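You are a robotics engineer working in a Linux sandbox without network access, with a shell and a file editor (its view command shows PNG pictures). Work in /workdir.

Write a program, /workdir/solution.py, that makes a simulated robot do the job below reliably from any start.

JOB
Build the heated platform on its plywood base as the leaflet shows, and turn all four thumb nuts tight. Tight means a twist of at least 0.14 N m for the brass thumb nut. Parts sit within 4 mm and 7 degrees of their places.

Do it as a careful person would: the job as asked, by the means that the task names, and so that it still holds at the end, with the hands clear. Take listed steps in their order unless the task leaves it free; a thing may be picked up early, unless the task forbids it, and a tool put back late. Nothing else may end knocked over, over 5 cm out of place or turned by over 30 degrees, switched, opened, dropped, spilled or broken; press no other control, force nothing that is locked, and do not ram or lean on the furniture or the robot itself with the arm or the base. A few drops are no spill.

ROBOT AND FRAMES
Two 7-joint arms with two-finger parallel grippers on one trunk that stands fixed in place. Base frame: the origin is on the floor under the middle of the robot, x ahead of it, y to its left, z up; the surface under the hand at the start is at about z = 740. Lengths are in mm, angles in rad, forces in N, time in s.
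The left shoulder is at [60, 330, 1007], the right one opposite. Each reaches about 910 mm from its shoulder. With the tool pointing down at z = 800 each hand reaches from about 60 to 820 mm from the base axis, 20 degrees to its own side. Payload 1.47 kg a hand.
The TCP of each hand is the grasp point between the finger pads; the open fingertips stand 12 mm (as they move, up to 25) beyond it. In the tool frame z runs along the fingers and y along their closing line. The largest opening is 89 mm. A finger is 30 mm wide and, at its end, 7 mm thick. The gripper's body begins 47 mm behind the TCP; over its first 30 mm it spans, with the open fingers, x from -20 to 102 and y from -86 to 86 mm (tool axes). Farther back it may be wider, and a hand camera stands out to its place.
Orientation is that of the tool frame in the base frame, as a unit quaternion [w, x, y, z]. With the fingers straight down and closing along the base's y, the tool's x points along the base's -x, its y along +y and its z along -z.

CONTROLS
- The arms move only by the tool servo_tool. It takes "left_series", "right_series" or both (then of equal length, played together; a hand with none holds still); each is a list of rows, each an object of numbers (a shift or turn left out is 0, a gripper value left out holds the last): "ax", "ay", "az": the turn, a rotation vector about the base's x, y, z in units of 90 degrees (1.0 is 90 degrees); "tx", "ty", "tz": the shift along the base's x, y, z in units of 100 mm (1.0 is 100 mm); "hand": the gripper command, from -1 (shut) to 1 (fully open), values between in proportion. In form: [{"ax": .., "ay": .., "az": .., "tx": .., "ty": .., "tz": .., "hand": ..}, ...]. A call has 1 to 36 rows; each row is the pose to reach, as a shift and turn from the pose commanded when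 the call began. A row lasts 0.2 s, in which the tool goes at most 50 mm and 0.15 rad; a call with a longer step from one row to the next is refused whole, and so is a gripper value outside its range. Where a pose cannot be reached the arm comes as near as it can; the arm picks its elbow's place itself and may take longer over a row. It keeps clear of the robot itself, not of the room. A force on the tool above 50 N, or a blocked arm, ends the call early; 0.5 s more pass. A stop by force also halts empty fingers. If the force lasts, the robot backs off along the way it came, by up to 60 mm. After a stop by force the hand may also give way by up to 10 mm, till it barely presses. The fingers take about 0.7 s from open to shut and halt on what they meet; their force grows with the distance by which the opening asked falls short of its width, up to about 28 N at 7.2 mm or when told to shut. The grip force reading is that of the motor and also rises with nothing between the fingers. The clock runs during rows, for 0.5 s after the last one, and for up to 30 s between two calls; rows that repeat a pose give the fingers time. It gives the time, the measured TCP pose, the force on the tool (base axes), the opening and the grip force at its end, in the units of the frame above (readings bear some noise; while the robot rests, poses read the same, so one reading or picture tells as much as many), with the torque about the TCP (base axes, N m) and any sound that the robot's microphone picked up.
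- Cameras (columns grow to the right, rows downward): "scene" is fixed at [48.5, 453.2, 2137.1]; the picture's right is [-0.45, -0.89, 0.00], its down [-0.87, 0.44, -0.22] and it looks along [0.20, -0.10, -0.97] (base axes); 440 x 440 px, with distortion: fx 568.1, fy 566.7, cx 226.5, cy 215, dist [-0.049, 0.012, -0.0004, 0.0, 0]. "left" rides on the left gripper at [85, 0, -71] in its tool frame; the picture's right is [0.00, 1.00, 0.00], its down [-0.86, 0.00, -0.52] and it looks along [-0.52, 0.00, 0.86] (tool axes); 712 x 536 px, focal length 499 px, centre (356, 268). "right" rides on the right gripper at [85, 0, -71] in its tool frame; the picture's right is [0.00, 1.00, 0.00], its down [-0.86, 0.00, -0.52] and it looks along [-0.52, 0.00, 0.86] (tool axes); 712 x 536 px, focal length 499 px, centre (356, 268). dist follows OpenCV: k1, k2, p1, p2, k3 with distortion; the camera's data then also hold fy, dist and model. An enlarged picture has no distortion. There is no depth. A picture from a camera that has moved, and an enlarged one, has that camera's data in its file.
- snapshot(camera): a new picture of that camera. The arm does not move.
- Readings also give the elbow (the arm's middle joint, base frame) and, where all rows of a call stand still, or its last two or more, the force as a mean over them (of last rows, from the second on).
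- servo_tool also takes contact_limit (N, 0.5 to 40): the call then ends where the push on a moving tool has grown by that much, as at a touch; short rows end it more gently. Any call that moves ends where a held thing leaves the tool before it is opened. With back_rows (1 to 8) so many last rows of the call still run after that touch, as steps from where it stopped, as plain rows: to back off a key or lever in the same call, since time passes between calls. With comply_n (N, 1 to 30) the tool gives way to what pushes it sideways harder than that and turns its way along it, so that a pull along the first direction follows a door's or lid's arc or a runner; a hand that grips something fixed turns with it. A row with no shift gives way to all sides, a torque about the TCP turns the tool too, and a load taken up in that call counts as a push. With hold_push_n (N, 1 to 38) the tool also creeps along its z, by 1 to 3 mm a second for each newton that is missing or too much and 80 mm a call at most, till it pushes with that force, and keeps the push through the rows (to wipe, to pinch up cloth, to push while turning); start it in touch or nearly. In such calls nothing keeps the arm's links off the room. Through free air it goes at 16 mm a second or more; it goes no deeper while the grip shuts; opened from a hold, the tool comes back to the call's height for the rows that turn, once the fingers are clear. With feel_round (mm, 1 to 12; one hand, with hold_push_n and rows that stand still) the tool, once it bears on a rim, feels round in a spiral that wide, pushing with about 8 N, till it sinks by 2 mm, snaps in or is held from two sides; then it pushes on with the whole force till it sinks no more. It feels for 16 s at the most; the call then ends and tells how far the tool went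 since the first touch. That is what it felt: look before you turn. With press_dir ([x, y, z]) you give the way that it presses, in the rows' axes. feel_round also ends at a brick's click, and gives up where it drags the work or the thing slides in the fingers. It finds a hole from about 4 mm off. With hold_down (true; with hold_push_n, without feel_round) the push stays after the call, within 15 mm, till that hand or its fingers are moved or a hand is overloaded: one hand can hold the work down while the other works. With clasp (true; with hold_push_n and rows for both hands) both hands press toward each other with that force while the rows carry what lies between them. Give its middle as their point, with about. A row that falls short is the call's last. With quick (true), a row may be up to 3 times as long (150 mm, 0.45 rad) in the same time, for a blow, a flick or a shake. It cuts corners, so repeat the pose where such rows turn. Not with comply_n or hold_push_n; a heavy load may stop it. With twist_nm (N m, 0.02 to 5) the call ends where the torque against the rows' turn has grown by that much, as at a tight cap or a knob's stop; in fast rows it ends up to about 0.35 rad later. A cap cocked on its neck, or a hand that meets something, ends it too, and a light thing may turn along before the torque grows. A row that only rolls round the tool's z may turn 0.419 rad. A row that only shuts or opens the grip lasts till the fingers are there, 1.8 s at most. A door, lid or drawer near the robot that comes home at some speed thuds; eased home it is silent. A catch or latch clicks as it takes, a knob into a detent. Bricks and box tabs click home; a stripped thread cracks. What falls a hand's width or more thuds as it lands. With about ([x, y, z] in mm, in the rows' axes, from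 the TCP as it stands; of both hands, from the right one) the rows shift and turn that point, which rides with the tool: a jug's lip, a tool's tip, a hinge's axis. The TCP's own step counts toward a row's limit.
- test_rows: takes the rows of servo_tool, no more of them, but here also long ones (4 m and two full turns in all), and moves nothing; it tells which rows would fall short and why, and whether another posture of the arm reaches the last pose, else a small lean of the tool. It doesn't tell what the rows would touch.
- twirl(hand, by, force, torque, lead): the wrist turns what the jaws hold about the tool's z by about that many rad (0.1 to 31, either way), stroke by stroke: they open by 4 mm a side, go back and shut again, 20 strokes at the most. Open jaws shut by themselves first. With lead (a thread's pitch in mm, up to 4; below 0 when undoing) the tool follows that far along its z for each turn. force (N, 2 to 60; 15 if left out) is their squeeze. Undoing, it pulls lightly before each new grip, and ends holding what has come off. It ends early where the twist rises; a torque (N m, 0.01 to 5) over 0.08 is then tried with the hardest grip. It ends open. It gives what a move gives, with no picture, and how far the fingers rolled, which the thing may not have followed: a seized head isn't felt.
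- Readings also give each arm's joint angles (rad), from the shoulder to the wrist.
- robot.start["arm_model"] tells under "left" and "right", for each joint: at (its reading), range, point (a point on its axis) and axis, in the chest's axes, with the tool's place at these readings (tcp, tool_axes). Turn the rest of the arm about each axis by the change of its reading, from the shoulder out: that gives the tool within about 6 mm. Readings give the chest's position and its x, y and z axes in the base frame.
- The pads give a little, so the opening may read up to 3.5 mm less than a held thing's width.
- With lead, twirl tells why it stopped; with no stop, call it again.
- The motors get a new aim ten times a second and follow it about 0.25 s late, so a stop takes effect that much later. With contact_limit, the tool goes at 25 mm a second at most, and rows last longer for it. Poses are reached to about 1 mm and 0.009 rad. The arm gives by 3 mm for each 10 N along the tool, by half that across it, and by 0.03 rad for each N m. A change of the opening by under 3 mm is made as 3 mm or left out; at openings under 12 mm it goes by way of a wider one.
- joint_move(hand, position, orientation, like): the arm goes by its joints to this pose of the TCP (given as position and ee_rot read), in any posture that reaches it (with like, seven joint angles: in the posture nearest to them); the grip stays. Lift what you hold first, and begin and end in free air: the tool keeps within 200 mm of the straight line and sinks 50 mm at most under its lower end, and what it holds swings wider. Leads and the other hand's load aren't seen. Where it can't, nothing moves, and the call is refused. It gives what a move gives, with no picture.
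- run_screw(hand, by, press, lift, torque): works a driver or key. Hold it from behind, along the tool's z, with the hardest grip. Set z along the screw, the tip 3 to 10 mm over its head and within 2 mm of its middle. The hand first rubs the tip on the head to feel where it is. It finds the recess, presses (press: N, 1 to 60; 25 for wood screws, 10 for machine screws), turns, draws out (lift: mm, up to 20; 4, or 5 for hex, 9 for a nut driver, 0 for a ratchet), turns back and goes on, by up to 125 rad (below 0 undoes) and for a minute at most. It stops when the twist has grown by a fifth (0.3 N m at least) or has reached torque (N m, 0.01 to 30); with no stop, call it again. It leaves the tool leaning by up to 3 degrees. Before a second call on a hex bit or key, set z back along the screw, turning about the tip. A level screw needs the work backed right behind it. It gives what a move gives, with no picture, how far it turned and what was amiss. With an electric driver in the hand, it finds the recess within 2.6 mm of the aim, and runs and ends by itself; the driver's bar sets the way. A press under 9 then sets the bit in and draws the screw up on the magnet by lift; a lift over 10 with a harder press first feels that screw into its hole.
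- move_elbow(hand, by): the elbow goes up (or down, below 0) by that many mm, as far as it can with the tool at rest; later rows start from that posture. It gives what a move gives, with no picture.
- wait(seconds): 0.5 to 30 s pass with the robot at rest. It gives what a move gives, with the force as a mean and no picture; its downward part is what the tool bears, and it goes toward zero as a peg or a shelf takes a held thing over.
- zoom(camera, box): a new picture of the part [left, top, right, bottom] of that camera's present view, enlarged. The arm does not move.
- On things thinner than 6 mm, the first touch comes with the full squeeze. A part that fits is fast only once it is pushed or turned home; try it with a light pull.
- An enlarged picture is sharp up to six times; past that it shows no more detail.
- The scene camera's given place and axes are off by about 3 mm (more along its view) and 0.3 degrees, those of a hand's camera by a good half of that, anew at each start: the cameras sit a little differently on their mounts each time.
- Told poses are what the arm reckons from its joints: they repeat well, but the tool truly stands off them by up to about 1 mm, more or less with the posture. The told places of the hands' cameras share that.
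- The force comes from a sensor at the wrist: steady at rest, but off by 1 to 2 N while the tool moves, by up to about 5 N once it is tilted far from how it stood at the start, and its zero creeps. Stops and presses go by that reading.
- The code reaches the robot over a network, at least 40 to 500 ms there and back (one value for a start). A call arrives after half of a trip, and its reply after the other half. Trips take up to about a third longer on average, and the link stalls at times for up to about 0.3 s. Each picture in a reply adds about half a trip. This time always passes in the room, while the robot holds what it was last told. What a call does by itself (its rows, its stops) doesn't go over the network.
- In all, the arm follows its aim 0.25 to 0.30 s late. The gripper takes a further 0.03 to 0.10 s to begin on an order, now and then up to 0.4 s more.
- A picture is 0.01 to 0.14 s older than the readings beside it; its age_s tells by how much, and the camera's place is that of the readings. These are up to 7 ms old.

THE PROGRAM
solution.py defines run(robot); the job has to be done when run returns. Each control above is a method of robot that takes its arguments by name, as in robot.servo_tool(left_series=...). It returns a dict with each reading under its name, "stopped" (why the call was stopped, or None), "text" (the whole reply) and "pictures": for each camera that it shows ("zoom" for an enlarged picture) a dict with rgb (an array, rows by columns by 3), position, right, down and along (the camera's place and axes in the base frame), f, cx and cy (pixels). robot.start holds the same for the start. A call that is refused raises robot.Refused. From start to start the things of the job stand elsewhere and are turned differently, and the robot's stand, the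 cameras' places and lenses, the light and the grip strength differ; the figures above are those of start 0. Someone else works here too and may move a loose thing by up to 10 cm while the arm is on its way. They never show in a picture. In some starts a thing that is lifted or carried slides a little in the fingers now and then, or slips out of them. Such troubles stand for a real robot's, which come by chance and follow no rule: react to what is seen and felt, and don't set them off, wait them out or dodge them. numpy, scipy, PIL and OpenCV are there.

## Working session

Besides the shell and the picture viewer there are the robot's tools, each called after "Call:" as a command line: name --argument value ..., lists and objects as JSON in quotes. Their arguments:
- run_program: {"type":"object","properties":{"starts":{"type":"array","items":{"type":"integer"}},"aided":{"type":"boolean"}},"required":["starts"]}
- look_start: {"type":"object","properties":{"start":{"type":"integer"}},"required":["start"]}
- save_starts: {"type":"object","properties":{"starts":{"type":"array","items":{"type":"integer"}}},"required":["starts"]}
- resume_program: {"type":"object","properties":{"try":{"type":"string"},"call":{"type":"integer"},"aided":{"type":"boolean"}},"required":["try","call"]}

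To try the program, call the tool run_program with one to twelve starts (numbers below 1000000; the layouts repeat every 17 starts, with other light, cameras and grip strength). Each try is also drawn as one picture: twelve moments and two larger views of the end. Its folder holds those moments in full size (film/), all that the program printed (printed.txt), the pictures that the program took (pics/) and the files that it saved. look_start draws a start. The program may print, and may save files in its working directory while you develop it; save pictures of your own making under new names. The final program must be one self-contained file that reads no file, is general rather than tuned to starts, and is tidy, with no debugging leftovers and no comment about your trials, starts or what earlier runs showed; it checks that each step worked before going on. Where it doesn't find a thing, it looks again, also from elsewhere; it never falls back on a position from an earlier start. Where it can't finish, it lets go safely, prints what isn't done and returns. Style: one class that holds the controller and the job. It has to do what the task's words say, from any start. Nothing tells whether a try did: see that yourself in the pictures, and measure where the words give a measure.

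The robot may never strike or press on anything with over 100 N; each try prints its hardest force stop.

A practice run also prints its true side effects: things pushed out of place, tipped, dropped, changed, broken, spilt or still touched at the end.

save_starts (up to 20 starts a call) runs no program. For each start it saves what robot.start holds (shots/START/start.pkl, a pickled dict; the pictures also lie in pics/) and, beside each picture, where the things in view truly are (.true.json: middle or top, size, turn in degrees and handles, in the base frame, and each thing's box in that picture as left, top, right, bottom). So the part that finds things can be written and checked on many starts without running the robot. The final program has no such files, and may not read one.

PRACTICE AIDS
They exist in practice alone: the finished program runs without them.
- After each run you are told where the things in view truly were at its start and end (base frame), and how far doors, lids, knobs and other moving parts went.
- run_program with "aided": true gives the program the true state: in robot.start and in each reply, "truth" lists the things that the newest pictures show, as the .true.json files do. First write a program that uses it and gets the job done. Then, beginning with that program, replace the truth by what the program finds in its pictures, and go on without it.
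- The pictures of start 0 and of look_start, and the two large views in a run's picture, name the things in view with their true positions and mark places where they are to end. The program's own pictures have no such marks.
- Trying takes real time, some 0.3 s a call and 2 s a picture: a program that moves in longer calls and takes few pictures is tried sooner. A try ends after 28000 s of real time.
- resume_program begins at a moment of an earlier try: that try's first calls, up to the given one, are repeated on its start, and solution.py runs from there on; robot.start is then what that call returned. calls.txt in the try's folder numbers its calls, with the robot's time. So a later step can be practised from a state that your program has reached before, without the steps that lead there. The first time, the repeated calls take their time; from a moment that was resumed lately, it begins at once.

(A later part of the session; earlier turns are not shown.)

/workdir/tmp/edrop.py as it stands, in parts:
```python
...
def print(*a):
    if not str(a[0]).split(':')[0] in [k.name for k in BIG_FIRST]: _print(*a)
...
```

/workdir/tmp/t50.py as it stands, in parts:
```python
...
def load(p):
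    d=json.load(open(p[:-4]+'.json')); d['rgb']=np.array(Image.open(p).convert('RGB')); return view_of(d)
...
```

View /workdir/tmp/a.png

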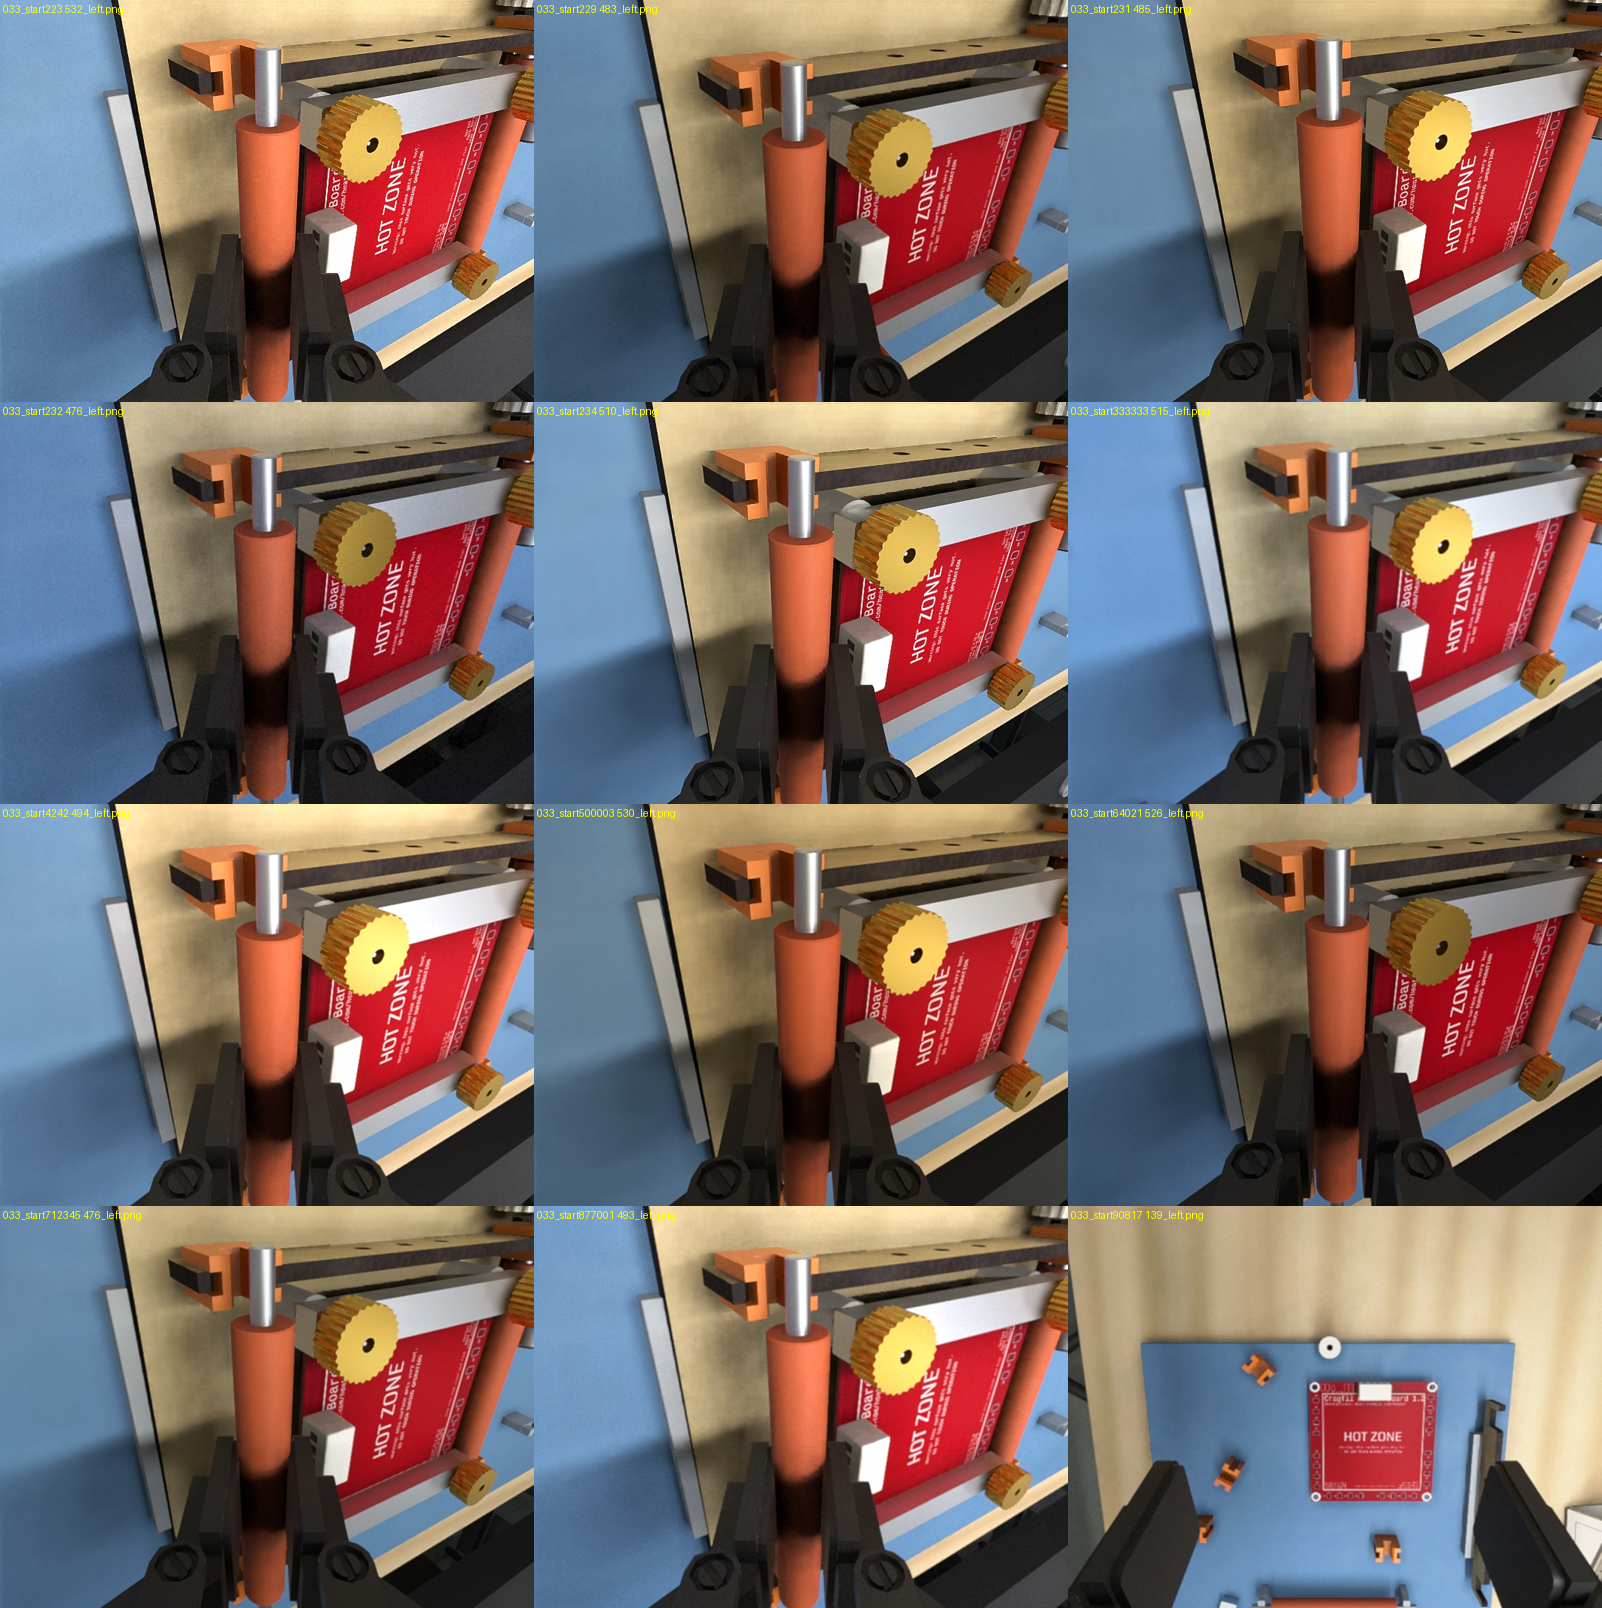

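Call:
run_program --starts '[90817,340003,52901,13211,765007,20991,153006,527000,88401,255004,944447,42515]' --aided false

```text
start 90817: the program ran to its end; ended at 1350 s after 463 calls; force stops 0; side effects: none; picture: runs/034_start90817/film.png
truly, at the start (base frame, mm): platform wall middle [631.0, 652.0, 767.0], turned -90.0 degrees; clamp bar middle [399.0, 500.0, 755.0], turned -107.0 degrees; idler roller middle [508.0, 555.0, 769.0], turned -90.0 degrees; platform wall middle [631.0, 128.0, 767.0], turned -90.0 degrees; clamp bar middle [385.0, 314.0, 755.0], turned -90.0 degrees; geared roller middle [514.0, 225.0, 769.0], turned -90.0 degrees; nylon spacer middle [493.0, 587.0, 761.0], turned 123.0 degrees; bearing block middle [553.0, 607.0, 761.0], turned -2.0 degrees; nylon spacer middle [505.0, 777.0, 761.0], turned -157.0 degrees; bearing block middle [451.0, 760.0, 761.0], turned -44.0 degrees; nylon spacer middle [433.0, 617.0, 761.0], turned 165.0 degrees; bearing block middle [423.0, 675.0, 761.0], turned -120.0 degrees; nylon spacer middle [446.0, 721.0, 761.0], turned 39.0 degrees; bearing block middle [393.0, 625.0, 761.0], turned 0.0 degrees; platform heater middle [539.0, 700.0, 768.0], turned -90.0 degrees; roller motor middle [563.0, 96.0, 765.0], turned 77.0 degrees
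truly, at the end (base frame, mm): platform wall middle [584.0, 402.0, 767.0], turned -91.0 degrees; clamp bar middle [568.0, 402.0, 788.0], turned -91.0 degrees; idler roller middle [524.0, 475.0, 779.0], turned -90.0 degrees; platform wall middle [460.0, 403.0, 767.0], turned -90.0 degrees; clamp bar middle [476.0, 403.0, 788.0], turned -90.0 degrees; geared roller middle [528.0, 331.0, 779.0], turned -90.0 degrees; nylon spacer middle [569.0, 449.0, 771.0], turned 102.0 degrees; bearing block middle [585.0, 474.0, 776.0], turned -91.0 degrees; nylon spacer middle [476.0, 357.0, 771.0], turned 122.0 degrees; bearing block middle [460.0, 331.0, 776.0], turned -90.0 degrees; nylon spacer middle [569.0, 357.0, 771.0], turned 163.0 degrees; bearing block middle [461.0, 475.0, 776.0], turned -90.0 degrees; nylon spacer middle [476.0, 449.0, 771.0], turned -20.0 degrees; bearing block middle [584.0, 330.0, 776.0], turned -91.0 degrees; platform heater middle [523.0, 403.0, 790.0], turned -90.0 degrees; roller motor middle [567.0, 301.0, 775.0], turned -90.0 degrees
heater: it slipped out of the fingers
thumb nut: tight, it bears 0.28 N m
thumb nut: tight, it bears 0.28 N m
thumb nut: tight, it bears 0.31 N m
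thumb nut: it is not where it was
thumb nut: tight, it bears 0.28 N m
The platform is built.

start 340003: the program ran to its end; ended at 1521 s after 458 calls; force stops 0; side effects: none; picture: runs/034_start340003/film.png
truly, at the start (base frame, mm): platform wall middle [631.0, 652.0, 767.0], turned -90.0 degrees; clamp bar middle [399.0, 500.0, 755.0], turned -107.0 degrees; idler roller middle [508.0, 555.0, 769.0], turned -90.0 degrees; platform wall middle [631.0, 128.0, 767.0], turned -90.0 degrees; clamp bar middle [385.0, 314.0, 755.0], turned -90.0 degrees; geared roller middle [514.0, 225.0, 769.0], turned -90.0 degrees; nylon spacer middle [493.0, 587.0, 761.0], turned 123.0 degrees; bearing block middle [553.0, 607.0, 761.0], turned -2.0 degrees; nylon spacer middle [505.0, 777.0, 761.0], turned -157.0 degrees; bearing block middle [451.0, 760.0, 761.0], turned -44.0 degrees; nylon spacer middle [433.0, 617.0, 761.0], turned 165.0 degrees; bearing block middle [423.0, 675.0, 761.0], turned -120.0 degrees; nylon spacer middle [446.0, 721.0, 761.0], turned 39.0 degrees; bearing block middle [393.0, 625.0, 761.0], turned 0.0 degrees; platform heater middle [539.0, 700.0, 768.0], turned -90.0 degrees; roller motor middle [563.0, 96.0, 765.0], turned 77.0 degrees
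truly, at the end (base frame, mm): platform wall middle [585.0, 403.0, 767.0], turned -91.0 degrees; clamp bar middle [569.0, 403.0, 788.0], turned -90.0 degrees; idler roller middle [524.0, 476.0, 779.0], turned -91.0 degrees; platform wall middle [461.0, 404.0, 767.0], turned -91.0 degrees; clamp bar middle [477.0, 404.0, 788.0], turned -91.0 degrees; geared roller middle [528.0, 331.0, 779.0], turned -90.0 degrees; nylon spacer middle [569.0, 449.0, 771.0], turned 118.0 degrees; bearing block middle [586.0, 475.0, 776.0], turned -91.0 degrees; bearing block middle [460.0, 332.0, 776.0], turned -90.0 degrees; nylon spacer middle [568.0, 358.0, 771.0], turned 156.0 degrees; bearing block middle [461.0, 476.0, 776.0], turned -91.0 degrees; nylon spacer middle [477.0, 450.0, 771.0], turned 30.0 degrees; bearing block middle [584.0, 331.0, 776.0], turned -90.0 degrees; platform heater middle [523.0, 403.0, 790.0], turned -91.0 degrees; roller motor middle [567.0, 302.0, 775.0], turned -90.0 degrees; brass thumb nut middle [476.0, 358.0, 800.0], turned -121.0 degrees
thumb nut: it slipped out of the fingers
thumb nut: tight, it bears 0.33 N m
thumb nut: tight, it bears 0.26 N m
thumb nut: it is not where it was
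thumb nut: tight, it bears 0.30 N m
thumb nut: tight, it bears 0.30 N m
The platform is built.

start 52901: the program ran to its end; ended at 1399 s after 469 calls; force stops 0; side effects: none; picture: runs/034_start52901/film.png
truly, at the start (base frame, mm): platform wall middle [681.0, 602.0, 767.0], turned -90.0 degrees; clamp bar middle [432.0, 437.0, 755.0], turned 66.0 degrees; idler roller middle [558.0, 505.0, 769.0], turned -90.0 degrees; platform wall middle [681.0, 78.0, 767.0], turned -90.0 degrees; clamp bar middle [418.0, 205.0, 755.0], turned -170.0 degrees; geared roller middle [564.0, 175.0, 769.0], turned -90.0 degrees; nylon spacer middle [450.0, 744.0, 747.0], turned -18.0 degrees; bearing block middle [717.0, 532.0, 751.0], turned 98.0 degrees; nylon spacer middle [505.0, 612.0, 761.0], turned -66.0 degrees; bearing block middle [558.0, 553.0, 761.0], turned 174.0 degrees; nylon spacer middle [476.0, 540.0, 761.0], turned -166.0 degrees; bearing block middle [439.0, 630.0, 761.0], turned -16.0 degrees; nylon spacer middle [488.0, 680.0, 761.0], turned 62.0 degrees; bearing block middle [443.0, 575.0, 761.0], turned 0.0 degrees; platform heater middle [589.0, 650.0, 768.0], turned -90.0 degrees; roller motor middle [418.0, -43.0, 765.0], turned 145.0 degrees
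truly, at the end (base frame, mm): platform wall middle [634.0, 353.0, 767.0], turned -90.0 degrees; clamp bar middle [618.0, 353.0, 788.0], turned 90.0 degrees; idler roller middle [573.0, 425.0, 779.0], turned -90.0 degrees; platform wall middle [510.0, 353.0, 767.0], turned -90.0 degrees; clamp bar middle [526.0, 353.0, 788.0], turned -90.0 degrees; geared roller middle [577.0, 281.0, 779.0], turned -90.0 degrees; bearing block middle [634.0, 425.0, 776.0], turned 90.0 degrees; nylon spacer middle [618.0, 307.0, 771.0], turned -135.0 degrees; bearing block middle [634.0, 281.0, 776.0], turned 90.0 degrees; nylon spacer middle [618.0, 400.0, 771.0], turned 157.0 degrees; bearing block middle [510.0, 281.0, 776.0], turned -90.0 degrees; nylon spacer middle [526.0, 400.0, 771.0], turned 8.0 degrees; bearing block middle [510.0, 425.0, 776.0], turned -90.0 degrees; platform heater middle [572.0, 353.0, 790.0], turned -90.0 degrees; roller motor middle [617.0, 252.0, 775.0], turned -90.0 degrees; brass thumb nut middle [526.0, 307.0, 800.0], turned 145.0 degrees
thumb nut: tight, it bears 0.25 N m
thumb nut: tight, it bears 0.25 N m
thumb nut: tight, it bears 0.25 N m
thumb nut: tight, it bears 0.24 N m
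The platform is built.

start 13211: the program ran to its end; ended at 1830 s after 803 calls; force stops 2, the hardest at 50 N; side effects: none; picture: runs/034_start13211/film.png
truly, at the start (base frame, mm): platform wall middle [531.0, 452.0, 767.0], turned -90.0 degrees; clamp bar middle [273.0, 243.0, 755.0], turned -123.0 degrees; idler roller middle [408.0, 355.0, 769.0], turned -90.0 degrees; platform wall middle [531.0, -72.0, 767.0], turned -90.0 degrees; clamp bar middle [285.0, 114.0, 755.0], turned -90.0 degrees; geared roller middle [414.0, 25.0, 769.0], turned -90.0 degrees; nylon spacer middle [338.0, 563.0, 761.0], turned 170.0 degrees; bearing block middle [579.0, 363.0, 746.0], turned -54.0 degrees; nylon spacer middle [348.0, 477.0, 761.0], turned 77.0 degrees; bearing block middle [397.0, 573.0, 761.0], turned -33.0 degrees; nylon spacer middle [384.0, 397.0, 761.0], turned -87.0 degrees; bearing block middle [431.0, 407.0, 761.0], turned 147.0 degrees; nylon spacer middle [306.0, 464.0, 761.0], turned 88.0 degrees; bearing block middle [329.0, 410.0, 761.0], turned 87.0 degrees; platform heater middle [439.0, 500.0, 768.0], turned -90.0 degrees; roller motor middle [428.0, -101.0, 765.0], turned 17.0 degrees
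truly, at the end (base frame, mm): idler roller middle [408.0, 355.0, 769.0], turned -90.0 degrees; platform wall middle [361.0, 202.0, 767.0], turned -90.0 degrees; clamp bar middle [285.0, 114.0, 755.0], turned -90.0 degrees; geared roller middle [414.0, 25.0, 769.0], turned -90.0 degrees; nylon spacer middle [378.0, 156.0, 771.0], turned 169.0 degrees; bearing block middle [362.0, 274.0, 776.0], turned -91.0 degrees; nylon spacer middle [378.0, 248.0, 771.0], turned 57.0 degrees; platform heater middle [439.0, 500.0, 768.0], turned -90.0 degrees; roller motor middle [428.0, -101.0, 765.0], turned 16.0 degrees; brass thumb nut middle [382.0, -194.0, 756.0], turned -45.0 degrees; brass thumb nut middle [378.0, -148.0, 756.0], turned 178.0 degrees; brass thumb nut middle [392.0, -25.0, 756.0], turned 163.0 degrees; brass thumb nut middle [314.0, -175.0, 756.0], turned 159.0 degrees
spacer: it is not where it was
bearing block: it is not where it was
bearing block: it is not where it was
bearing block: the right hand did not get there
bearing block: the right hand did not get there
bearing block: it is not where it was
bearing block: it is nowhere to be seen
Not fitted: bearing block, motor, heater, clamp bar, clamp bar, thumb nut, thumb nut, thumb nut, thumb nut, geared roller, idler roller

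start 765007: the program ran to its end; ended at 1454 s after 480 calls; force stops 0; side effects: none; picture: runs/034_start765007/film.png
truly, at the start (base frame, mm): platform wall middle [631.0, 652.0, 767.0], turned -90.0 degrees; clamp bar middle [385.0, 452.0, 755.0], turned -90.0 degrees; idler roller middle [508.0, 555.0, 769.0], turned -90.0 degrees; platform wall middle [631.0, 128.0, 767.0], turned -90.0 degrees; clamp bar middle [422.0, 335.0, 755.0], turned 85.0 degrees; geared roller middle [513.0, 225.0, 769.0], turned -90.0 degrees; nylon spacer middle [461.0, 775.0, 761.0], turned 170.0 degrees; bearing block middle [679.0, 610.0, 750.0], turned 18.0 degrees; nylon spacer middle [389.0, 587.0, 761.0], turned 23.0 degrees; bearing block middle [494.0, 586.0, 761.0], turned -30.0 degrees; nylon spacer middle [425.0, 772.0, 761.0], turned -24.0 degrees; bearing block middle [539.0, 585.0, 761.0], turned -94.0 degrees; nylon spacer middle [426.0, 668.0, 761.0], turned 141.0 degrees; bearing block middle [535.0, 620.0, 761.0], turned -138.0 degrees; platform heater middle [539.0, 700.0, 768.0], turned -90.0 degrees; roller motor middle [575.0, 80.0, 765.0], turned 93.0 degrees
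truly, at the end (base frame, mm): platform wall middle [585.0, 403.0, 767.0], turned -91.0 degrees; clamp bar middle [477.0, 403.0, 788.0], turned -90.0 degrees; idler roller middle [524.0, 475.0, 779.0], turned -90.0 degrees; platform wall middle [460.0, 404.0, 767.0], turned -91.0 degrees; clamp bar middle [569.0, 402.0, 788.0], turned 89.0 degrees; geared roller middle [527.0, 331.0, 779.0], turned -91.0 degrees; nylon spacer middle [477.0, 449.0, 771.0], turned 111.0 degrees; bearing block middle [460.0, 332.0, 776.0], turned -91.0 degrees; nylon spacer middle [569.0, 448.0, 771.0], turned 21.0 degrees; bearing block middle [584.0, 331.0, 776.0], turned 89.0 degrees; bearing block middle [585.0, 475.0, 776.0], turned -90.0 degrees; nylon spacer middle [568.0, 357.0, 771.0], turned 125.0 degrees; bearing block middle [461.0, 475.0, 776.0], turned -90.0 degrees; platform heater middle [523.0, 403.0, 790.0], turned -90.0 degrees; roller motor middle [567.0, 302.0, 775.0], turned -90.0 degrees; brass thumb nut middle [569.0, 449.0, 800.0], turned 22.0 degrees
thumb nut: tight, it bears 0.18 N m
thumb nut: tight, it bears 0.17 N m
thumb nut: tight, it bears 0.19 N m
thumb nut: tight, it bears 0.18 N m
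The platform is built.

start 20991: the program ran to its end; ended at 1561 s after 497 calls; force stops 0; side effects: none; picture: runs/034_start20991/film.png
truly, at the start (base frame, mm): platform wall middle [731.0, 502.0, 767.0], turned -90.0 degrees; clamp bar middle [507.0, 359.0, 755.0], turned -67.0 degrees; idler roller middle [608.0, 405.0, 769.0], turned -90.0 degrees; platform wall middle [731.0, -22.0, 767.0], turned -90.0 degrees; clamp bar middle [475.0, 129.0, 755.0], turned -87.0 degrees; geared roller middle [613.0, 75.0, 769.0], turned -90.0 degrees; nylon spacer middle [533.0, 472.0, 761.0], turned -40.0 degrees; bearing block middle [770.0, 431.0, 746.0], turned -130.0 degrees; nylon spacer middle [542.0, 625.0, 761.0], turned -144.0 degrees; bearing block middle [527.0, 510.0, 761.0], turned -173.0 degrees; nylon spacer middle [489.0, 585.0, 761.0], turned -90.0 degrees; bearing block middle [613.0, 439.0, 761.0], turned -46.0 degrees; nylon spacer middle [489.0, 535.0, 761.0], turned -90.0 degrees; bearing block middle [544.0, 552.0, 761.0], turned -121.0 degrees; platform heater middle [639.0, 550.0, 768.0], turned -90.0 degrees; roller motor middle [621.0, -115.0, 765.0], turned 25.0 degrees
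truly, at the end (base frame, mm): platform wall middle [684.0, 253.0, 767.0], turned -90.0 degrees; clamp bar middle [668.0, 253.0, 788.0], turned -90.0 degrees; idler roller middle [623.0, 325.0, 779.0], turned -90.0 degrees; platform wall middle [560.0, 253.0, 767.0], turned -90.0 degrees; clamp bar middle [577.0, 253.0, 788.0], turned -90.0 degrees; geared roller middle [628.0, 181.0, 779.0], turned -90.0 degrees; nylon spacer middle [669.0, 299.0, 771.0], turned -32.0 degrees; bearing block middle [560.0, 181.0, 776.0], turned 90.0 degrees; bearing block middle [685.0, 181.0, 776.0], turned 90.0 degrees; nylon spacer middle [577.0, 299.0, 771.0], turned -97.0 degrees; bearing block middle [684.0, 325.0, 776.0], turned -90.0 degrees; nylon spacer middle [668.0, 207.0, 771.0], turned -88.0 degrees; bearing block middle [561.0, 325.0, 776.0], turned -90.0 degrees; platform heater middle [622.0, 253.0, 790.0], turned -90.0 degrees; roller motor middle [667.0, 152.0, 775.0], turned -90.0 degrees; brass thumb nut middle [577.0, 300.0, 800.0], turned -139.0 degrees
thumb nut: tight, it bears 0.21 N m
thumb nut: tight, it bears 0.21 N m
thumb nut: tight, it bears 0.20 N m
thumb nut: tight, it bears 0.20 N m
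The platform is built.

start 153006: the program ran to its end; ended at 1425 s after 453 calls; force stops 0; side effects: none; picture: runs/034_start153006/film.png
truly, at the start (base frame, mm): platform wall middle [631.0, 452.0, 767.0], turned -90.0 degrees; clamp bar middle [385.0, 252.0, 755.0], turned -90.0 degrees; idler roller middle [508.0, 355.0, 769.0], turned -90.0 degrees; platform wall middle [631.0, -72.0, 767.0], turned -90.0 degrees; clamp bar middle [387.0, 102.0, 755.0], turned -78.0 degrees; geared roller middle [513.0, 25.0, 769.0], turned -90.0 degrees; nylon spacer middle [402.0, 383.0, 761.0], turned -105.0 degrees; bearing block middle [567.0, 398.0, 761.0], turned 127.0 degrees; nylon spacer middle [402.0, 578.0, 761.0], turned 66.0 degrees; bearing block middle [513.0, 425.0, 761.0], turned -82.0 degrees; nylon spacer middle [444.0, 574.0, 761.0], turned 29.0 degrees; bearing block middle [493.0, 605.0, 746.0], turned 174.0 degrees; nylon spacer middle [389.0, 485.0, 761.0], turned -90.0 degrees; bearing block middle [427.0, 495.0, 761.0], turned 64.0 degrees; platform heater middle [539.0, 500.0, 768.0], turned -90.0 degrees; roller motor middle [574.0, -147.0, 765.0], turned -134.0 degrees
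truly, at the end (base frame, mm): platform wall middle [584.0, 203.0, 767.0], turned -90.0 degrees; clamp bar middle [569.0, 203.0, 788.0], turned -90.0 degrees; idler roller middle [522.0, 275.0, 779.0], turned -90.0 degrees; platform wall middle [460.0, 203.0, 767.0], turned -90.0 degrees; clamp bar middle [477.0, 203.0, 788.0], turned -90.0 degrees; geared roller middle [527.0, 130.0, 779.0], turned -90.0 degrees; nylon spacer middle [569.0, 249.0, 771.0], turned -152.0 degrees; bearing block middle [584.0, 275.0, 776.0], turned 90.0 degrees; bearing block middle [585.0, 131.0, 776.0], turned -90.0 degrees; nylon spacer middle [476.0, 250.0, 771.0], turned 19.0 degrees; bearing block middle [461.0, 130.0, 776.0], turned 90.0 degrees; nylon spacer middle [568.0, 157.0, 771.0], turned -102.0 degrees; bearing block middle [460.0, 275.0, 776.0], turned 90.0 degrees; platform heater middle [523.0, 203.0, 790.0], turned -90.0 degrees; roller motor middle [568.0, 102.0, 775.0], turned -90.0 degrees; brass thumb nut middle [476.0, 157.0, 800.0], turned 156.0 degrees
thumb nut: tight, it bears 0.25 N m
thumb nut: tight, it bears 0.23 N m
thumb nut: tight, it bears 0.28 N m
thumb nut: tight, it bears 0.26 N m
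The platform is built.

start 527000: the program ran to its end; ended at 1318 s after 433 calls; force stops 0; side effects: none; picture: runs/034_start527000/film.png
truly, at the start (base frame, mm): platform wall middle [531.0, 552.0, 767.0], turned -90.0 degrees; clamp bar middle [304.0, 407.0, 755.0], turned -72.0 degrees; idler roller middle [408.0, 455.0, 769.0], turned -90.0 degrees; platform wall middle [531.0, 28.0, 767.0], turned -90.0 degrees; clamp bar middle [285.0, 214.0, 755.0], turned -90.0 degrees; geared roller middle [414.0, 125.0, 769.0], turned -90.0 degrees; nylon spacer middle [357.0, 628.0, 761.0], turned 17.0 degrees; bearing block middle [505.0, 521.0, 761.0], turned 44.0 degrees; nylon spacer middle [310.0, 591.0, 761.0], turned 28.0 degrees; bearing block middle [355.0, 665.0, 761.0], turned -53.0 degrees; nylon spacer middle [308.0, 637.0, 761.0], turned -30.0 degrees; bearing block middle [411.0, 678.0, 761.0], turned 46.0 degrees; nylon spacer middle [381.0, 513.0, 761.0], turned 33.0 degrees; bearing block middle [327.0, 491.0, 761.0], turned -133.0 degrees; platform heater middle [439.0, 600.0, 768.0], turned -90.0 degrees; roller motor middle [291.0, -90.0, 765.0], turned -147.0 degrees
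truly, at the end (base frame, mm): platform wall middle [485.0, 303.0, 767.0], turned -90.0 degrees; clamp bar middle [469.0, 303.0, 788.0], turned -91.0 degrees; idler roller middle [423.0, 376.0, 779.0], turned -90.0 degrees; platform wall middle [361.0, 304.0, 767.0], turned -90.0 degrees; clamp bar middle [377.0, 304.0, 788.0], turned -90.0 degrees; geared roller middle [428.0, 232.0, 779.0], turned -90.0 degrees; nylon spacer middle [378.0, 350.0, 771.0], turned -58.0 degrees; bearing block middle [486.0, 376.0, 776.0], turned 90.0 degrees; nylon spacer middle [469.0, 258.0, 771.0], turned -53.0 degrees; bearing block middle [362.0, 376.0, 776.0], turned -90.0 degrees; bearing block middle [360.0, 232.0, 776.0], turned -90.0 degrees; nylon spacer middle [470.0, 349.0, 771.0], turned 27.0 degrees; bearing block middle [485.0, 231.0, 776.0], turned -90.0 degrees; platform heater middle [423.0, 303.0, 790.0], turned -91.0 degrees; roller motor middle [468.0, 202.0, 775.0], turned -90.0 degrees; brass thumb nut middle [469.0, 257.0, 800.0], turned -9.0 degrees
thumb nut: tight, it bears 0.24 N m
thumb nut: tight, it bears 0.22 N m
thumb nut: tight, it bears 0.24 N m
thumb nut: tight, it bears 0.25 N m
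The platform is built.

start 88401: the program ran to its end; ended at 1358 s after 462 calls; force stops 0; side effects: none; picture: runs/034_start88401/film.png
truly, at the start (base frame, mm): platform wall middle [631.0, 502.0, 767.0], turned -90.0 degrees; clamp bar middle [466.0, 376.0, 755.0], turned 177.0 degrees; idler roller middle [508.0, 405.0, 769.0], turned -90.0 degrees; platform wall middle [631.0, -22.0, 767.0], turned -90.0 degrees; clamp bar middle [385.0, 164.0, 755.0], turned -90.0 degrees; geared roller middle [513.0, 75.0, 769.0], turned -90.0 degrees; nylon spacer middle [450.0, 568.0, 761.0], turned -146.0 degrees; bearing block middle [558.0, 447.0, 761.0], turned -62.0 degrees; nylon spacer middle [404.0, 517.0, 761.0], turned -57.0 degrees; bearing block middle [449.0, 478.0, 761.0], turned 32.0 degrees; nylon spacer middle [389.0, 585.0, 761.0], turned -90.0 degrees; bearing block middle [491.0, 641.0, 746.0], turned -180.0 degrees; nylon spacer middle [486.0, 436.0, 761.0], turned 173.0 degrees; bearing block middle [434.0, 656.0, 750.0], turned -80.0 degrees; platform heater middle [539.0, 550.0, 768.0], turned -90.0 degrees; roller motor middle [579.0, 2.0, 765.0], turned -17.0 degrees
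truly, at the end (base frame, mm): platform wall middle [584.0, 252.0, 767.0], turned -90.0 degrees; clamp bar middle [569.0, 253.0, 788.0], turned 89.0 degrees; idler roller middle [523.0, 325.0, 779.0], turned -90.0 degrees; platform wall middle [460.0, 253.0, 767.0], turned -90.0 degrees; clamp bar middle [476.0, 253.0, 788.0], turned -91.0 degrees; geared roller middle [527.0, 180.0, 779.0], turned -90.0 degrees; nylon spacer middle [477.0, 299.0, 771.0], turned -161.0 degrees; bearing block middle [585.0, 325.0, 776.0], turned -90.0 degrees; nylon spacer middle [568.0, 206.0, 771.0], turned -63.0 degrees; bearing block middle [584.0, 180.0, 776.0], turned -90.0 degrees; bearing block middle [461.0, 325.0, 776.0], turned 90.0 degrees; nylon spacer middle [568.0, 298.0, 771.0], turned 168.0 degrees; bearing block middle [459.0, 181.0, 776.0], turned 90.0 degrees; platform heater middle [522.0, 253.0, 790.0], turned -90.0 degrees; roller motor middle [567.0, 151.0, 775.0], turned -90.0 degrees; brass thumb nut middle [476.0, 207.0, 800.0], turned -165.0 degrees
thumb nut: tight, it bears 0.31 N m
thumb nut: tight, it bears 0.30 N m
thumb nut: tight, it bears 0.28 N m
thumb nut: tight, it bears 0.28 N m
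The platform is built.

start 255004: the program ran to its end; ended at 1519 s after 466 calls; force stops 0; side effects: none; picture: runs/034_start255004/film.png
truly, at the start (base frame, mm): platform wall middle [581.0, 552.0, 767.0], turned -90.0 degrees; clamp bar middle [323.0, 426.0, 755.0], turned -60.0 degrees; idler roller middle [458.0, 455.0, 769.0], turned -90.0 degrees; platform wall middle [581.0, 28.0, 767.0], turned -90.0 degrees; clamp bar middle [323.0, 133.0, 755.0], turned 102.0 degrees; geared roller middle [464.0, 125.0, 769.0], turned -90.0 degrees; nylon spacer middle [356.0, 671.0, 761.0], turned 146.0 degrees; bearing block middle [556.0, 478.0, 761.0], turned -72.0 degrees; nylon spacer middle [417.0, 590.0, 761.0], turned -96.0 degrees; bearing block middle [486.0, 517.0, 761.0], turned 108.0 degrees; nylon spacer middle [378.0, 519.0, 761.0], turned 29.0 degrees; bearing block middle [436.0, 484.0, 761.0], turned 178.0 degrees; nylon spacer middle [412.0, 513.0, 761.0], turned 104.0 degrees; bearing block middle [343.0, 525.0, 761.0], turned 0.0 degrees; platform heater middle [489.0, 600.0, 768.0], turned -90.0 degrees; roller motor middle [518.0, -41.0, 765.0], turned -116.0 degrees
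truly, at the end (base frame, mm): platform wall middle [411.0, 305.0, 767.0], turned 89.0 degrees; clamp bar middle [519.0, 304.0, 788.0], turned -90.0 degrees; idler roller middle [474.0, 376.0, 779.0], turned -90.0 degrees; platform wall middle [535.0, 303.0, 767.0], turned -91.0 degrees; clamp bar middle [427.0, 305.0, 788.0], turned 89.0 degrees; geared roller middle [478.0, 231.0, 779.0], turned -91.0 degrees; nylon spacer middle [427.0, 258.0, 771.0], turned 103.0 degrees; bearing block middle [536.0, 376.0, 776.0], turned -90.0 degrees; nylon spacer middle [428.0, 350.0, 771.0], turned -124.0 degrees; bearing block middle [412.0, 377.0, 776.0], turned 90.0 degrees; nylon spacer middle [518.0, 257.0, 771.0], turned 2.0 degrees; bearing block middle [534.0, 231.0, 776.0], turned -91.0 degrees; nylon spacer middle [519.0, 350.0, 771.0], turned 88.0 degrees; bearing block middle [410.0, 232.0, 776.0], turned -90.0 degrees; platform heater middle [473.0, 304.0, 790.0], turned -90.0 degrees; roller motor middle [517.0, 202.0, 775.0], turned -91.0 degrees
wall: it slipped out of the fingers
thumb nut: tight, it bears 0.27 N m
thumb nut: tight, it bears 0.26 N m
thumb nut: tight, it bears 0.28 N m
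thumb nut: it slipped out of the fingers
thumb nut: tight, it bears 0.26 N m
The platform is built.

start 944447: the program ran to its end; ended at 1447 s after 445 calls; force stops 0; side effects: none; picture: runs/034_start944447/film.png
truly, at the start (base frame, mm): platform wall middle [531.0, 552.0, 767.0], turned -90.0 degrees; clamp bar middle [270.0, 440.0, 755.0], turned 50.0 degrees; idler roller middle [408.0, 455.0, 769.0], turned -90.0 degrees; platform wall middle [531.0, 28.0, 767.0], turned -90.0 degrees; clamp bar middle [285.0, 214.0, 755.0], turned -90.0 degrees; geared roller middle [413.0, 125.0, 769.0], turned -90.0 degrees; nylon spacer middle [327.0, 635.0, 761.0], turned -13.0 degrees; bearing block middle [473.0, 525.0, 761.0], turned -90.0 degrees; nylon spacer middle [364.0, 671.0, 761.0], turned 49.0 degrees; bearing block middle [441.0, 493.0, 761.0], turned -147.0 degrees; bearing block middle [363.0, 515.0, 761.0], turned -1.0 degrees; nylon spacer middle [332.0, 582.0, 761.0], turned -128.0 degrees; bearing block middle [321.0, 542.0, 761.0], turned 35.0 degrees; platform heater middle [439.0, 600.0, 768.0], turned -90.0 degrees; roller motor middle [360.0, -108.0, 764.0], turned 25.0 degrees; brass thumb nut middle [264.0, 1.0, 756.0], turned -7.0 degrees
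truly, at the end (base frame, mm): platform wall middle [484.0, 304.0, 767.0], turned -90.0 degrees; clamp bar middle [376.0, 303.0, 788.0], turned 90.0 degrees; idler roller middle [423.0, 376.0, 779.0], turned -90.0 degrees; platform wall middle [360.0, 304.0, 767.0], turned -90.0 degrees; clamp bar middle [468.0, 304.0, 788.0], turned -90.0 degrees; geared roller middle [428.0, 232.0, 779.0], turned -90.0 degrees; nylon spacer middle [468.0, 258.0, 771.0], turned -96.0 degrees; bearing block middle [484.0, 232.0, 776.0], turned -90.0 degrees; bearing block middle [484.0, 376.0, 776.0], turned -90.0 degrees; nylon spacer middle [376.0, 349.0, 771.0], turned -172.0 degrees; bearing block middle [361.0, 376.0, 776.0], turned -90.0 degrees; nylon spacer middle [469.0, 350.0, 771.0], turned -155.0 degrees; bearing block middle [359.0, 232.0, 776.0], turned -90.0 degrees; platform heater middle [422.0, 304.0, 790.0], turned -90.0 degrees; roller motor middle [467.0, 202.0, 775.0], turned -90.0 degrees; brass thumb nut middle [376.0, 350.0, 800.0], turned 48.0 degrees
thumb nut: tight, it bears 0.28 N m
thumb nut: tight, it bears 0.25 N m
thumb nut: the fingers did not close on it
thumb nut: tight, it bears 0.26 N m
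thumb nut: tight, it bears 0.28 N m
The platform is built.

start 42515: the program ran to its end; ended at 1380 s after 438 calls; force stops 0; side effects: none; picture: runs/034_start42515/film.png
truly, at the start (base frame, mm): platform wall middle [581.0, 502.0, 767.0], turned -90.0 degrees; clamp bar middle [367.0, 385.0, 755.0], turned -101.0 degrees; idler roller middle [458.0, 405.0, 769.0], turned -90.0 degrees; platform wall middle [581.0, -22.0, 767.0], turned -90.0 degrees; clamp bar middle [351.0, 95.0, 755.0], turned 88.0 degrees; geared roller middle [464.0, 75.0, 769.0], turned -90.0 degrees; nylon spacer middle [416.0, 592.0, 761.0], turned 24.0 degrees; bearing block middle [615.0, 415.0, 751.0], turned -81.0 degrees; nylon spacer middle [361.0, 544.0, 761.0], turned 114.0 degrees; bearing block middle [463.0, 475.0, 761.0], turned -82.0 degrees; nylon spacer middle [423.0, 467.0, 761.0], turned -146.0 degrees; bearing block middle [380.0, 480.0, 761.0], turned -116.0 degrees; nylon spacer middle [339.0, 622.0, 761.0], turned -115.0 degrees; bearing block middle [343.0, 475.0, 761.0], turned 0.0 degrees; platform heater middle [489.0, 550.0, 768.0], turned -90.0 degrees; roller motor middle [471.0, -50.0, 765.0], turned -158.0 degrees
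truly, at the end (base frame, mm): platform wall middle [534.0, 254.0, 767.0], turned -90.0 degrees; clamp bar middle [518.0, 254.0, 788.0], turned -90.0 degrees; idler roller middle [472.0, 325.0, 779.0], turned -90.0 degrees; platform wall middle [410.0, 254.0, 767.0], turned -90.0 degrees; clamp bar middle [426.0, 254.0, 788.0], turned 90.0 degrees; geared roller middle [477.0, 181.0, 779.0], turned -90.0 degrees; nylon spacer middle [427.0, 300.0, 771.0], turned -59.0 degrees; bearing block middle [534.0, 326.0, 776.0], turned -89.0 degrees; nylon spacer middle [518.0, 208.0, 771.0], turned 11.0 degrees; bearing block middle [534.0, 182.0, 776.0], turned -90.0 degrees; nylon spacer middle [518.0, 300.0, 771.0], turned 168.0 degrees; bearing block middle [410.0, 325.0, 776.0], turned -90.0 degrees; bearing block middle [410.0, 181.0, 776.0], turned -90.0 degrees; platform heater middle [472.0, 254.0, 790.0], turned -90.0 degrees; roller motor middle [518.0, 153.0, 775.0], turned -90.0 degrees; brass thumb nut middle [518.0, 300.0, 800.0], turned -29.0 degrees
bearing block: it is not where it was
thumb nut: tight, it bears 0.23 N m
thumb nut: tight, it bears 0.25 N m
thumb nut: tight, it bears 0.23 N m
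thumb nut: tight, it bears 0.23 N m
The platform is built.
```

```bash
cd /workdir; cat tmp/t67c.txt | cut -c1-250; R=runs/034_start13211; grep -n -v -E "servo_tool$|snapshot$|zoom$" $R/calls.txt | head -30; ls $R/pics | grep png | wc -l; ls $R/film; cat > tmp/t70.py <<'EOF'
import sys,glob,json
run=sys.argv[1]
for p in sorted(glob.glob(f'/workdir/runs/{run}/pics/*.json'),key=lambda p:int(p.split('/')[-1].split('_')[0])):
    n=int(p.split('/')[-1].split('_')[0]); d=json.load(open(p))
    if int(sys.argv[2])<=n<=int(sys.argv[3]):
        import numpy as np
        e=np.array(d['position']); a=np.array(d['along'])+np.array(d['right'])*(356-d['cx'])/d['f']+np.array(d['down'])*(268-d['cy'])/d['f']; q=e+a*(755-e[2])/a[2]
        print(p.split('/')[-1][:-5],e.round().astype(int),q[:2].round().astype(int),end=' | ')
EOF
python3 tmp/t70.py 034_start13211 150 420
```

```text
014_start28      L11 n=20/20 base 0.8 min score 0.78 18s
019_start79      L11 n=20/20 base 2.8 min score 0.82 22s
025_start215     L11 n=20/20 base 0.7 min score 0.81 19s
033_start232     L11 n=20/20 base 3.1 min score 0.80 21s
033_start712345  L11 n=20/20 base 1.3 min score 0.81 21s
011_start12      L12 n=19/19 base 1.1 min score 0.81 54s
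018_start63      L12 n=19/19 base 1.3 min score 0.78 129s
023_start131     L12 n=19/19 base 2.6 min score 0.80 168s thumb nut at [279. -45. 758.] d=4 got [278.944 -40.779 757.822] r[ 0.028 -0.016  0.   ] 0.98
025_start216     L12 n=19/19 base 1.6 min score 0.82 47s
032_start233     L12 n=19/19 base 1.4 min score 0.82 34s
014_start30      L13 n=20/20 base 1.4 min score 0.80 24s
019_start81      L13 n=20/20 base 1.4 min score 0.81 22s
025_start217     L13 n=20/20 base 1.6 min score 0.79 31s
033_start234     L13 n=20/20 base 1.0 min score 0.82 71s
011_start31      L14 n=20/19 base 2.3 min score 0.77 113s
014_start48      L14 n=19/19 base 2.4 min score 0.81 250s
019_start82      L14 n=20/19 base 1.7 min score 0.73 147s
023_start116     L14 n=19/19 base 1.3 min score 0.78 163s
025_start218     L14 n=20/19 base 0.6 min score 0.76 67s
735:735 1685.1 s joint_move
511
00_0s.png
01_70s.png
02_124s.png
03_182s.png
04_281s.png
05_394s.png
06_608s.png
07_859s.png
08_1102s.png
09_1291s.png
10_1599s.png
11_1830s.png
151_left [462 235 858] [400 246] | 152_zoom [462 235 858] [359 255] | 155_zoom [462 235 898] [364 255] | 158_zoom [422 584 889] [332 563] | 163_left [461 177 917] [366 155] | 164_zoom [461 177 917] [302 145] | 167_left [462 176 858] [400 162] | 168_zoom [462 176 858] [358 155] | 172_zoom [462 177 899] [363 158] | 174_zoom [531 538 900] [529 454] | 179_left [485 290 928] [484 183] | 181_left [493 288 886] [493 207] | 186_left [494 288 876] [493 214] | 190_left [487 289 877] [486 214] | 194_left [494 288 876] [493 213] | 198_left [487 288 877] [486 213] | 203_left [493 289 875] [493 214] | 207_left [486 287 876] [485 212] | 211_left [494 288 876] [494 212] | 214_left [486 290 861] [486 223] | 217_zoom [487 290 901] [483 204] | 221_zoom [ 532 -157  900] [533 -73] | 226_left [362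 118 927] [362 222] | 228_left [355 118 886] [354 197] | 232_left [354 119 875] [355 192] | 237_left [362 117 877] [362 192] | 241_left [355 117 875] [355 191] | 244_left [361 118 860] [362 183] | 247_zoom [361 118 900] [366 202] | 249_zoom [502 362 890] [426 412] | 255_left [487 190 917] [486 287] | 256_zoom [487 190 917] [490 351] | 258_left [485 191 892] [486 274] | 259_zoom [485 191 892] [489 320] | 262_left [487 190 867] [486 259] | 263_zoom [487 190 867] [489 298] | 266_zoom [487 191 906] [488 291] | 268_zoom [326 325 898] [331 416] | 273_left [486  46 926] [485 149] | 274_zoom [486  46 926] [489 202] | 277_left [486  46 896] [486 132] | 278_zoom [486  46 896] [489 176] | 281_left [487  46 872] [486 117] | 282_zoom [487  46 872] [489 154] | 285_zoom [486  47 912] [488 148] | 287_zoom [467 527 899] [393 578] | 292_left [362 192 927] [362 294] | 293_zoom [362 192 927] [366 346] | 296_left [361 190 898] [362 276] | 297_zoom [361 190 898] [365 320] | 300_left [363 190 874] [363 261] | 301_zoom [363 190 874] [365 297] | 304_zoom [363 190 914] [364 291] | 306_zoom [498 -72 819] [626 -65] | 308_left [ 574  -78 1049] [572 -21] | 309_zoom [ 574  -78 1049] [651 -42] | 311_zoom [ 574  -78 1049] [ 647 -127] | 312_zoom [ 574  -78 1049] [659  76] | 314_left [ 648  -52 1019] [647  -1] | 315_zoom [ 647  -52 1019] [649 -47] | 316_zoom [ 647  -52 1019] [587 -47] | 318_zoom [ 647  -52 1019] [643  85] | 319_zoom [ 647  -52 1019] [676  37] | 321_left [ 645 -142 1020] [645 -91] | 322_zoom [ 645 -142 1020] [651 -26] | 323_zoom [ 645 -142 1020] [ 663 -119] | 324_zoom [ 645 -142 1020] [ 558 -185] | 325_zoom [ 645 -142 1020] [ 558 -120] | 328_left [ 413  -89 1079] [413 -27] | 329_zoom [ 413  -89 1079] [500 -51] | 331_left [ 413  111 1079] [412 174] | 332_zoom [ 413  111 1079] [275 241] | 333_zoom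 [ 413  111 1079] [593  36] | 334_zoom [ 413  111 1079] [406 214] | 337_left [ 273  260 1020] [273 208] | 338_zoom [ 273  260 1020] [273 258] | 339_zoom [ 273  260 1020] [347 271] | 340_zoom [ 273  260 1020] [405 206] | 341_zoom [ 273  260 1020] [250 121] | 345_left [ 617   -1 1019] [617  50] | 346_zoom [ 617   -1 1019] [648 -30] | 347_zoom [ 617   -1 1019] [678  41] | 349_left [ 413  326 1079] [413 388] | 350_zoom [ 413  326 1079] [278 269] | 352_left [ 413  541 1079] [413 604] | 353_zoom [ 413  541 1079] [306 581] | 354_zoom [ 413  541 1079] [396 465] | 356_left [ 303  567 1020] [303 618] | 357_zoom [ 303  567 1020] [455 582] | 358_zoom [ 303  567 1020] [255 543] | 359_zoom [ 303  567 1020] [285 582] | 360_zoom [ 303  567 1020] [255 505] | 362_left [ 394  438 1020] [393 489] | 364_left [ 533  -89 1079] [533 -27] | 365_zoom [ 533  -89 1079] [648 -43] | 367_zoom [ 533  -89 1079] [ 649 -126] | 368_zoom [ 533  -89 1079] [662  70] | 370_left [ 533  541 1079] [533 605] | 372_left [ 533  325 1079] [533 389] | 374_left [ 533  110 1079] [533 174] | 375_zoom [ 533  110 1079] [347 266] | 376_zoom [ 533  110 1079] [404 214] | 378_left [ 400  201 1020] [400 253] | 379_zoom [ 401  201 1020] [308 241] | 380_zoom [ 401  201 1020] [406 202] | 382_left [ 534 -210 1079] [ 534 -146] | 383_zoom [ 534 -210 1079] [648 -34] | 384_zoom [ 534 -210 1079] [ 633 -130] | 388_left [ 533  660 1079] [533 596] | 389_zoom [ 533  660 1079] [426 583] | 390_zoom [ 533  660 1079] [524 583] | 392_left [ 428  599 1019] [428 546] | 394_left [ 526  598 1019] [526 545] | 397_left [ 293  -90 1079] [293 -26] | 398_zoom [ 293  -90 1079] [ 255 -148] | 399_zoom [ 293  -90 1079] [255 -49] | 401_left [ 254 -164 1020] [ 253 -112] | 402_zoom [ 254 -164 1020] [254 -97] | 404_left [ 252  -63 1020] [252 -11] | 405_zoom [ 252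  -63 1020] [252 -11] | 407_left [ 293  541 1080] [292 603] | 408_zoom [ 293  541 1080] [254 477] | 409_zoom [ 293  541 1080] [255 530] | 410_zoom [ 293  541 1080] [255 555] | 411_zoom [ 293  541 1080] [255 503] | 414_left [ 253  449 1020] [253 500] | 415_zoom [ 253  449 1020] [254 473] | 417_left [ 253  516 1020] [253 567] | 418_zoom [ 253  516 1020] [254 513] | 419_zoom [ 253  516 1020] [396 458] | 
```

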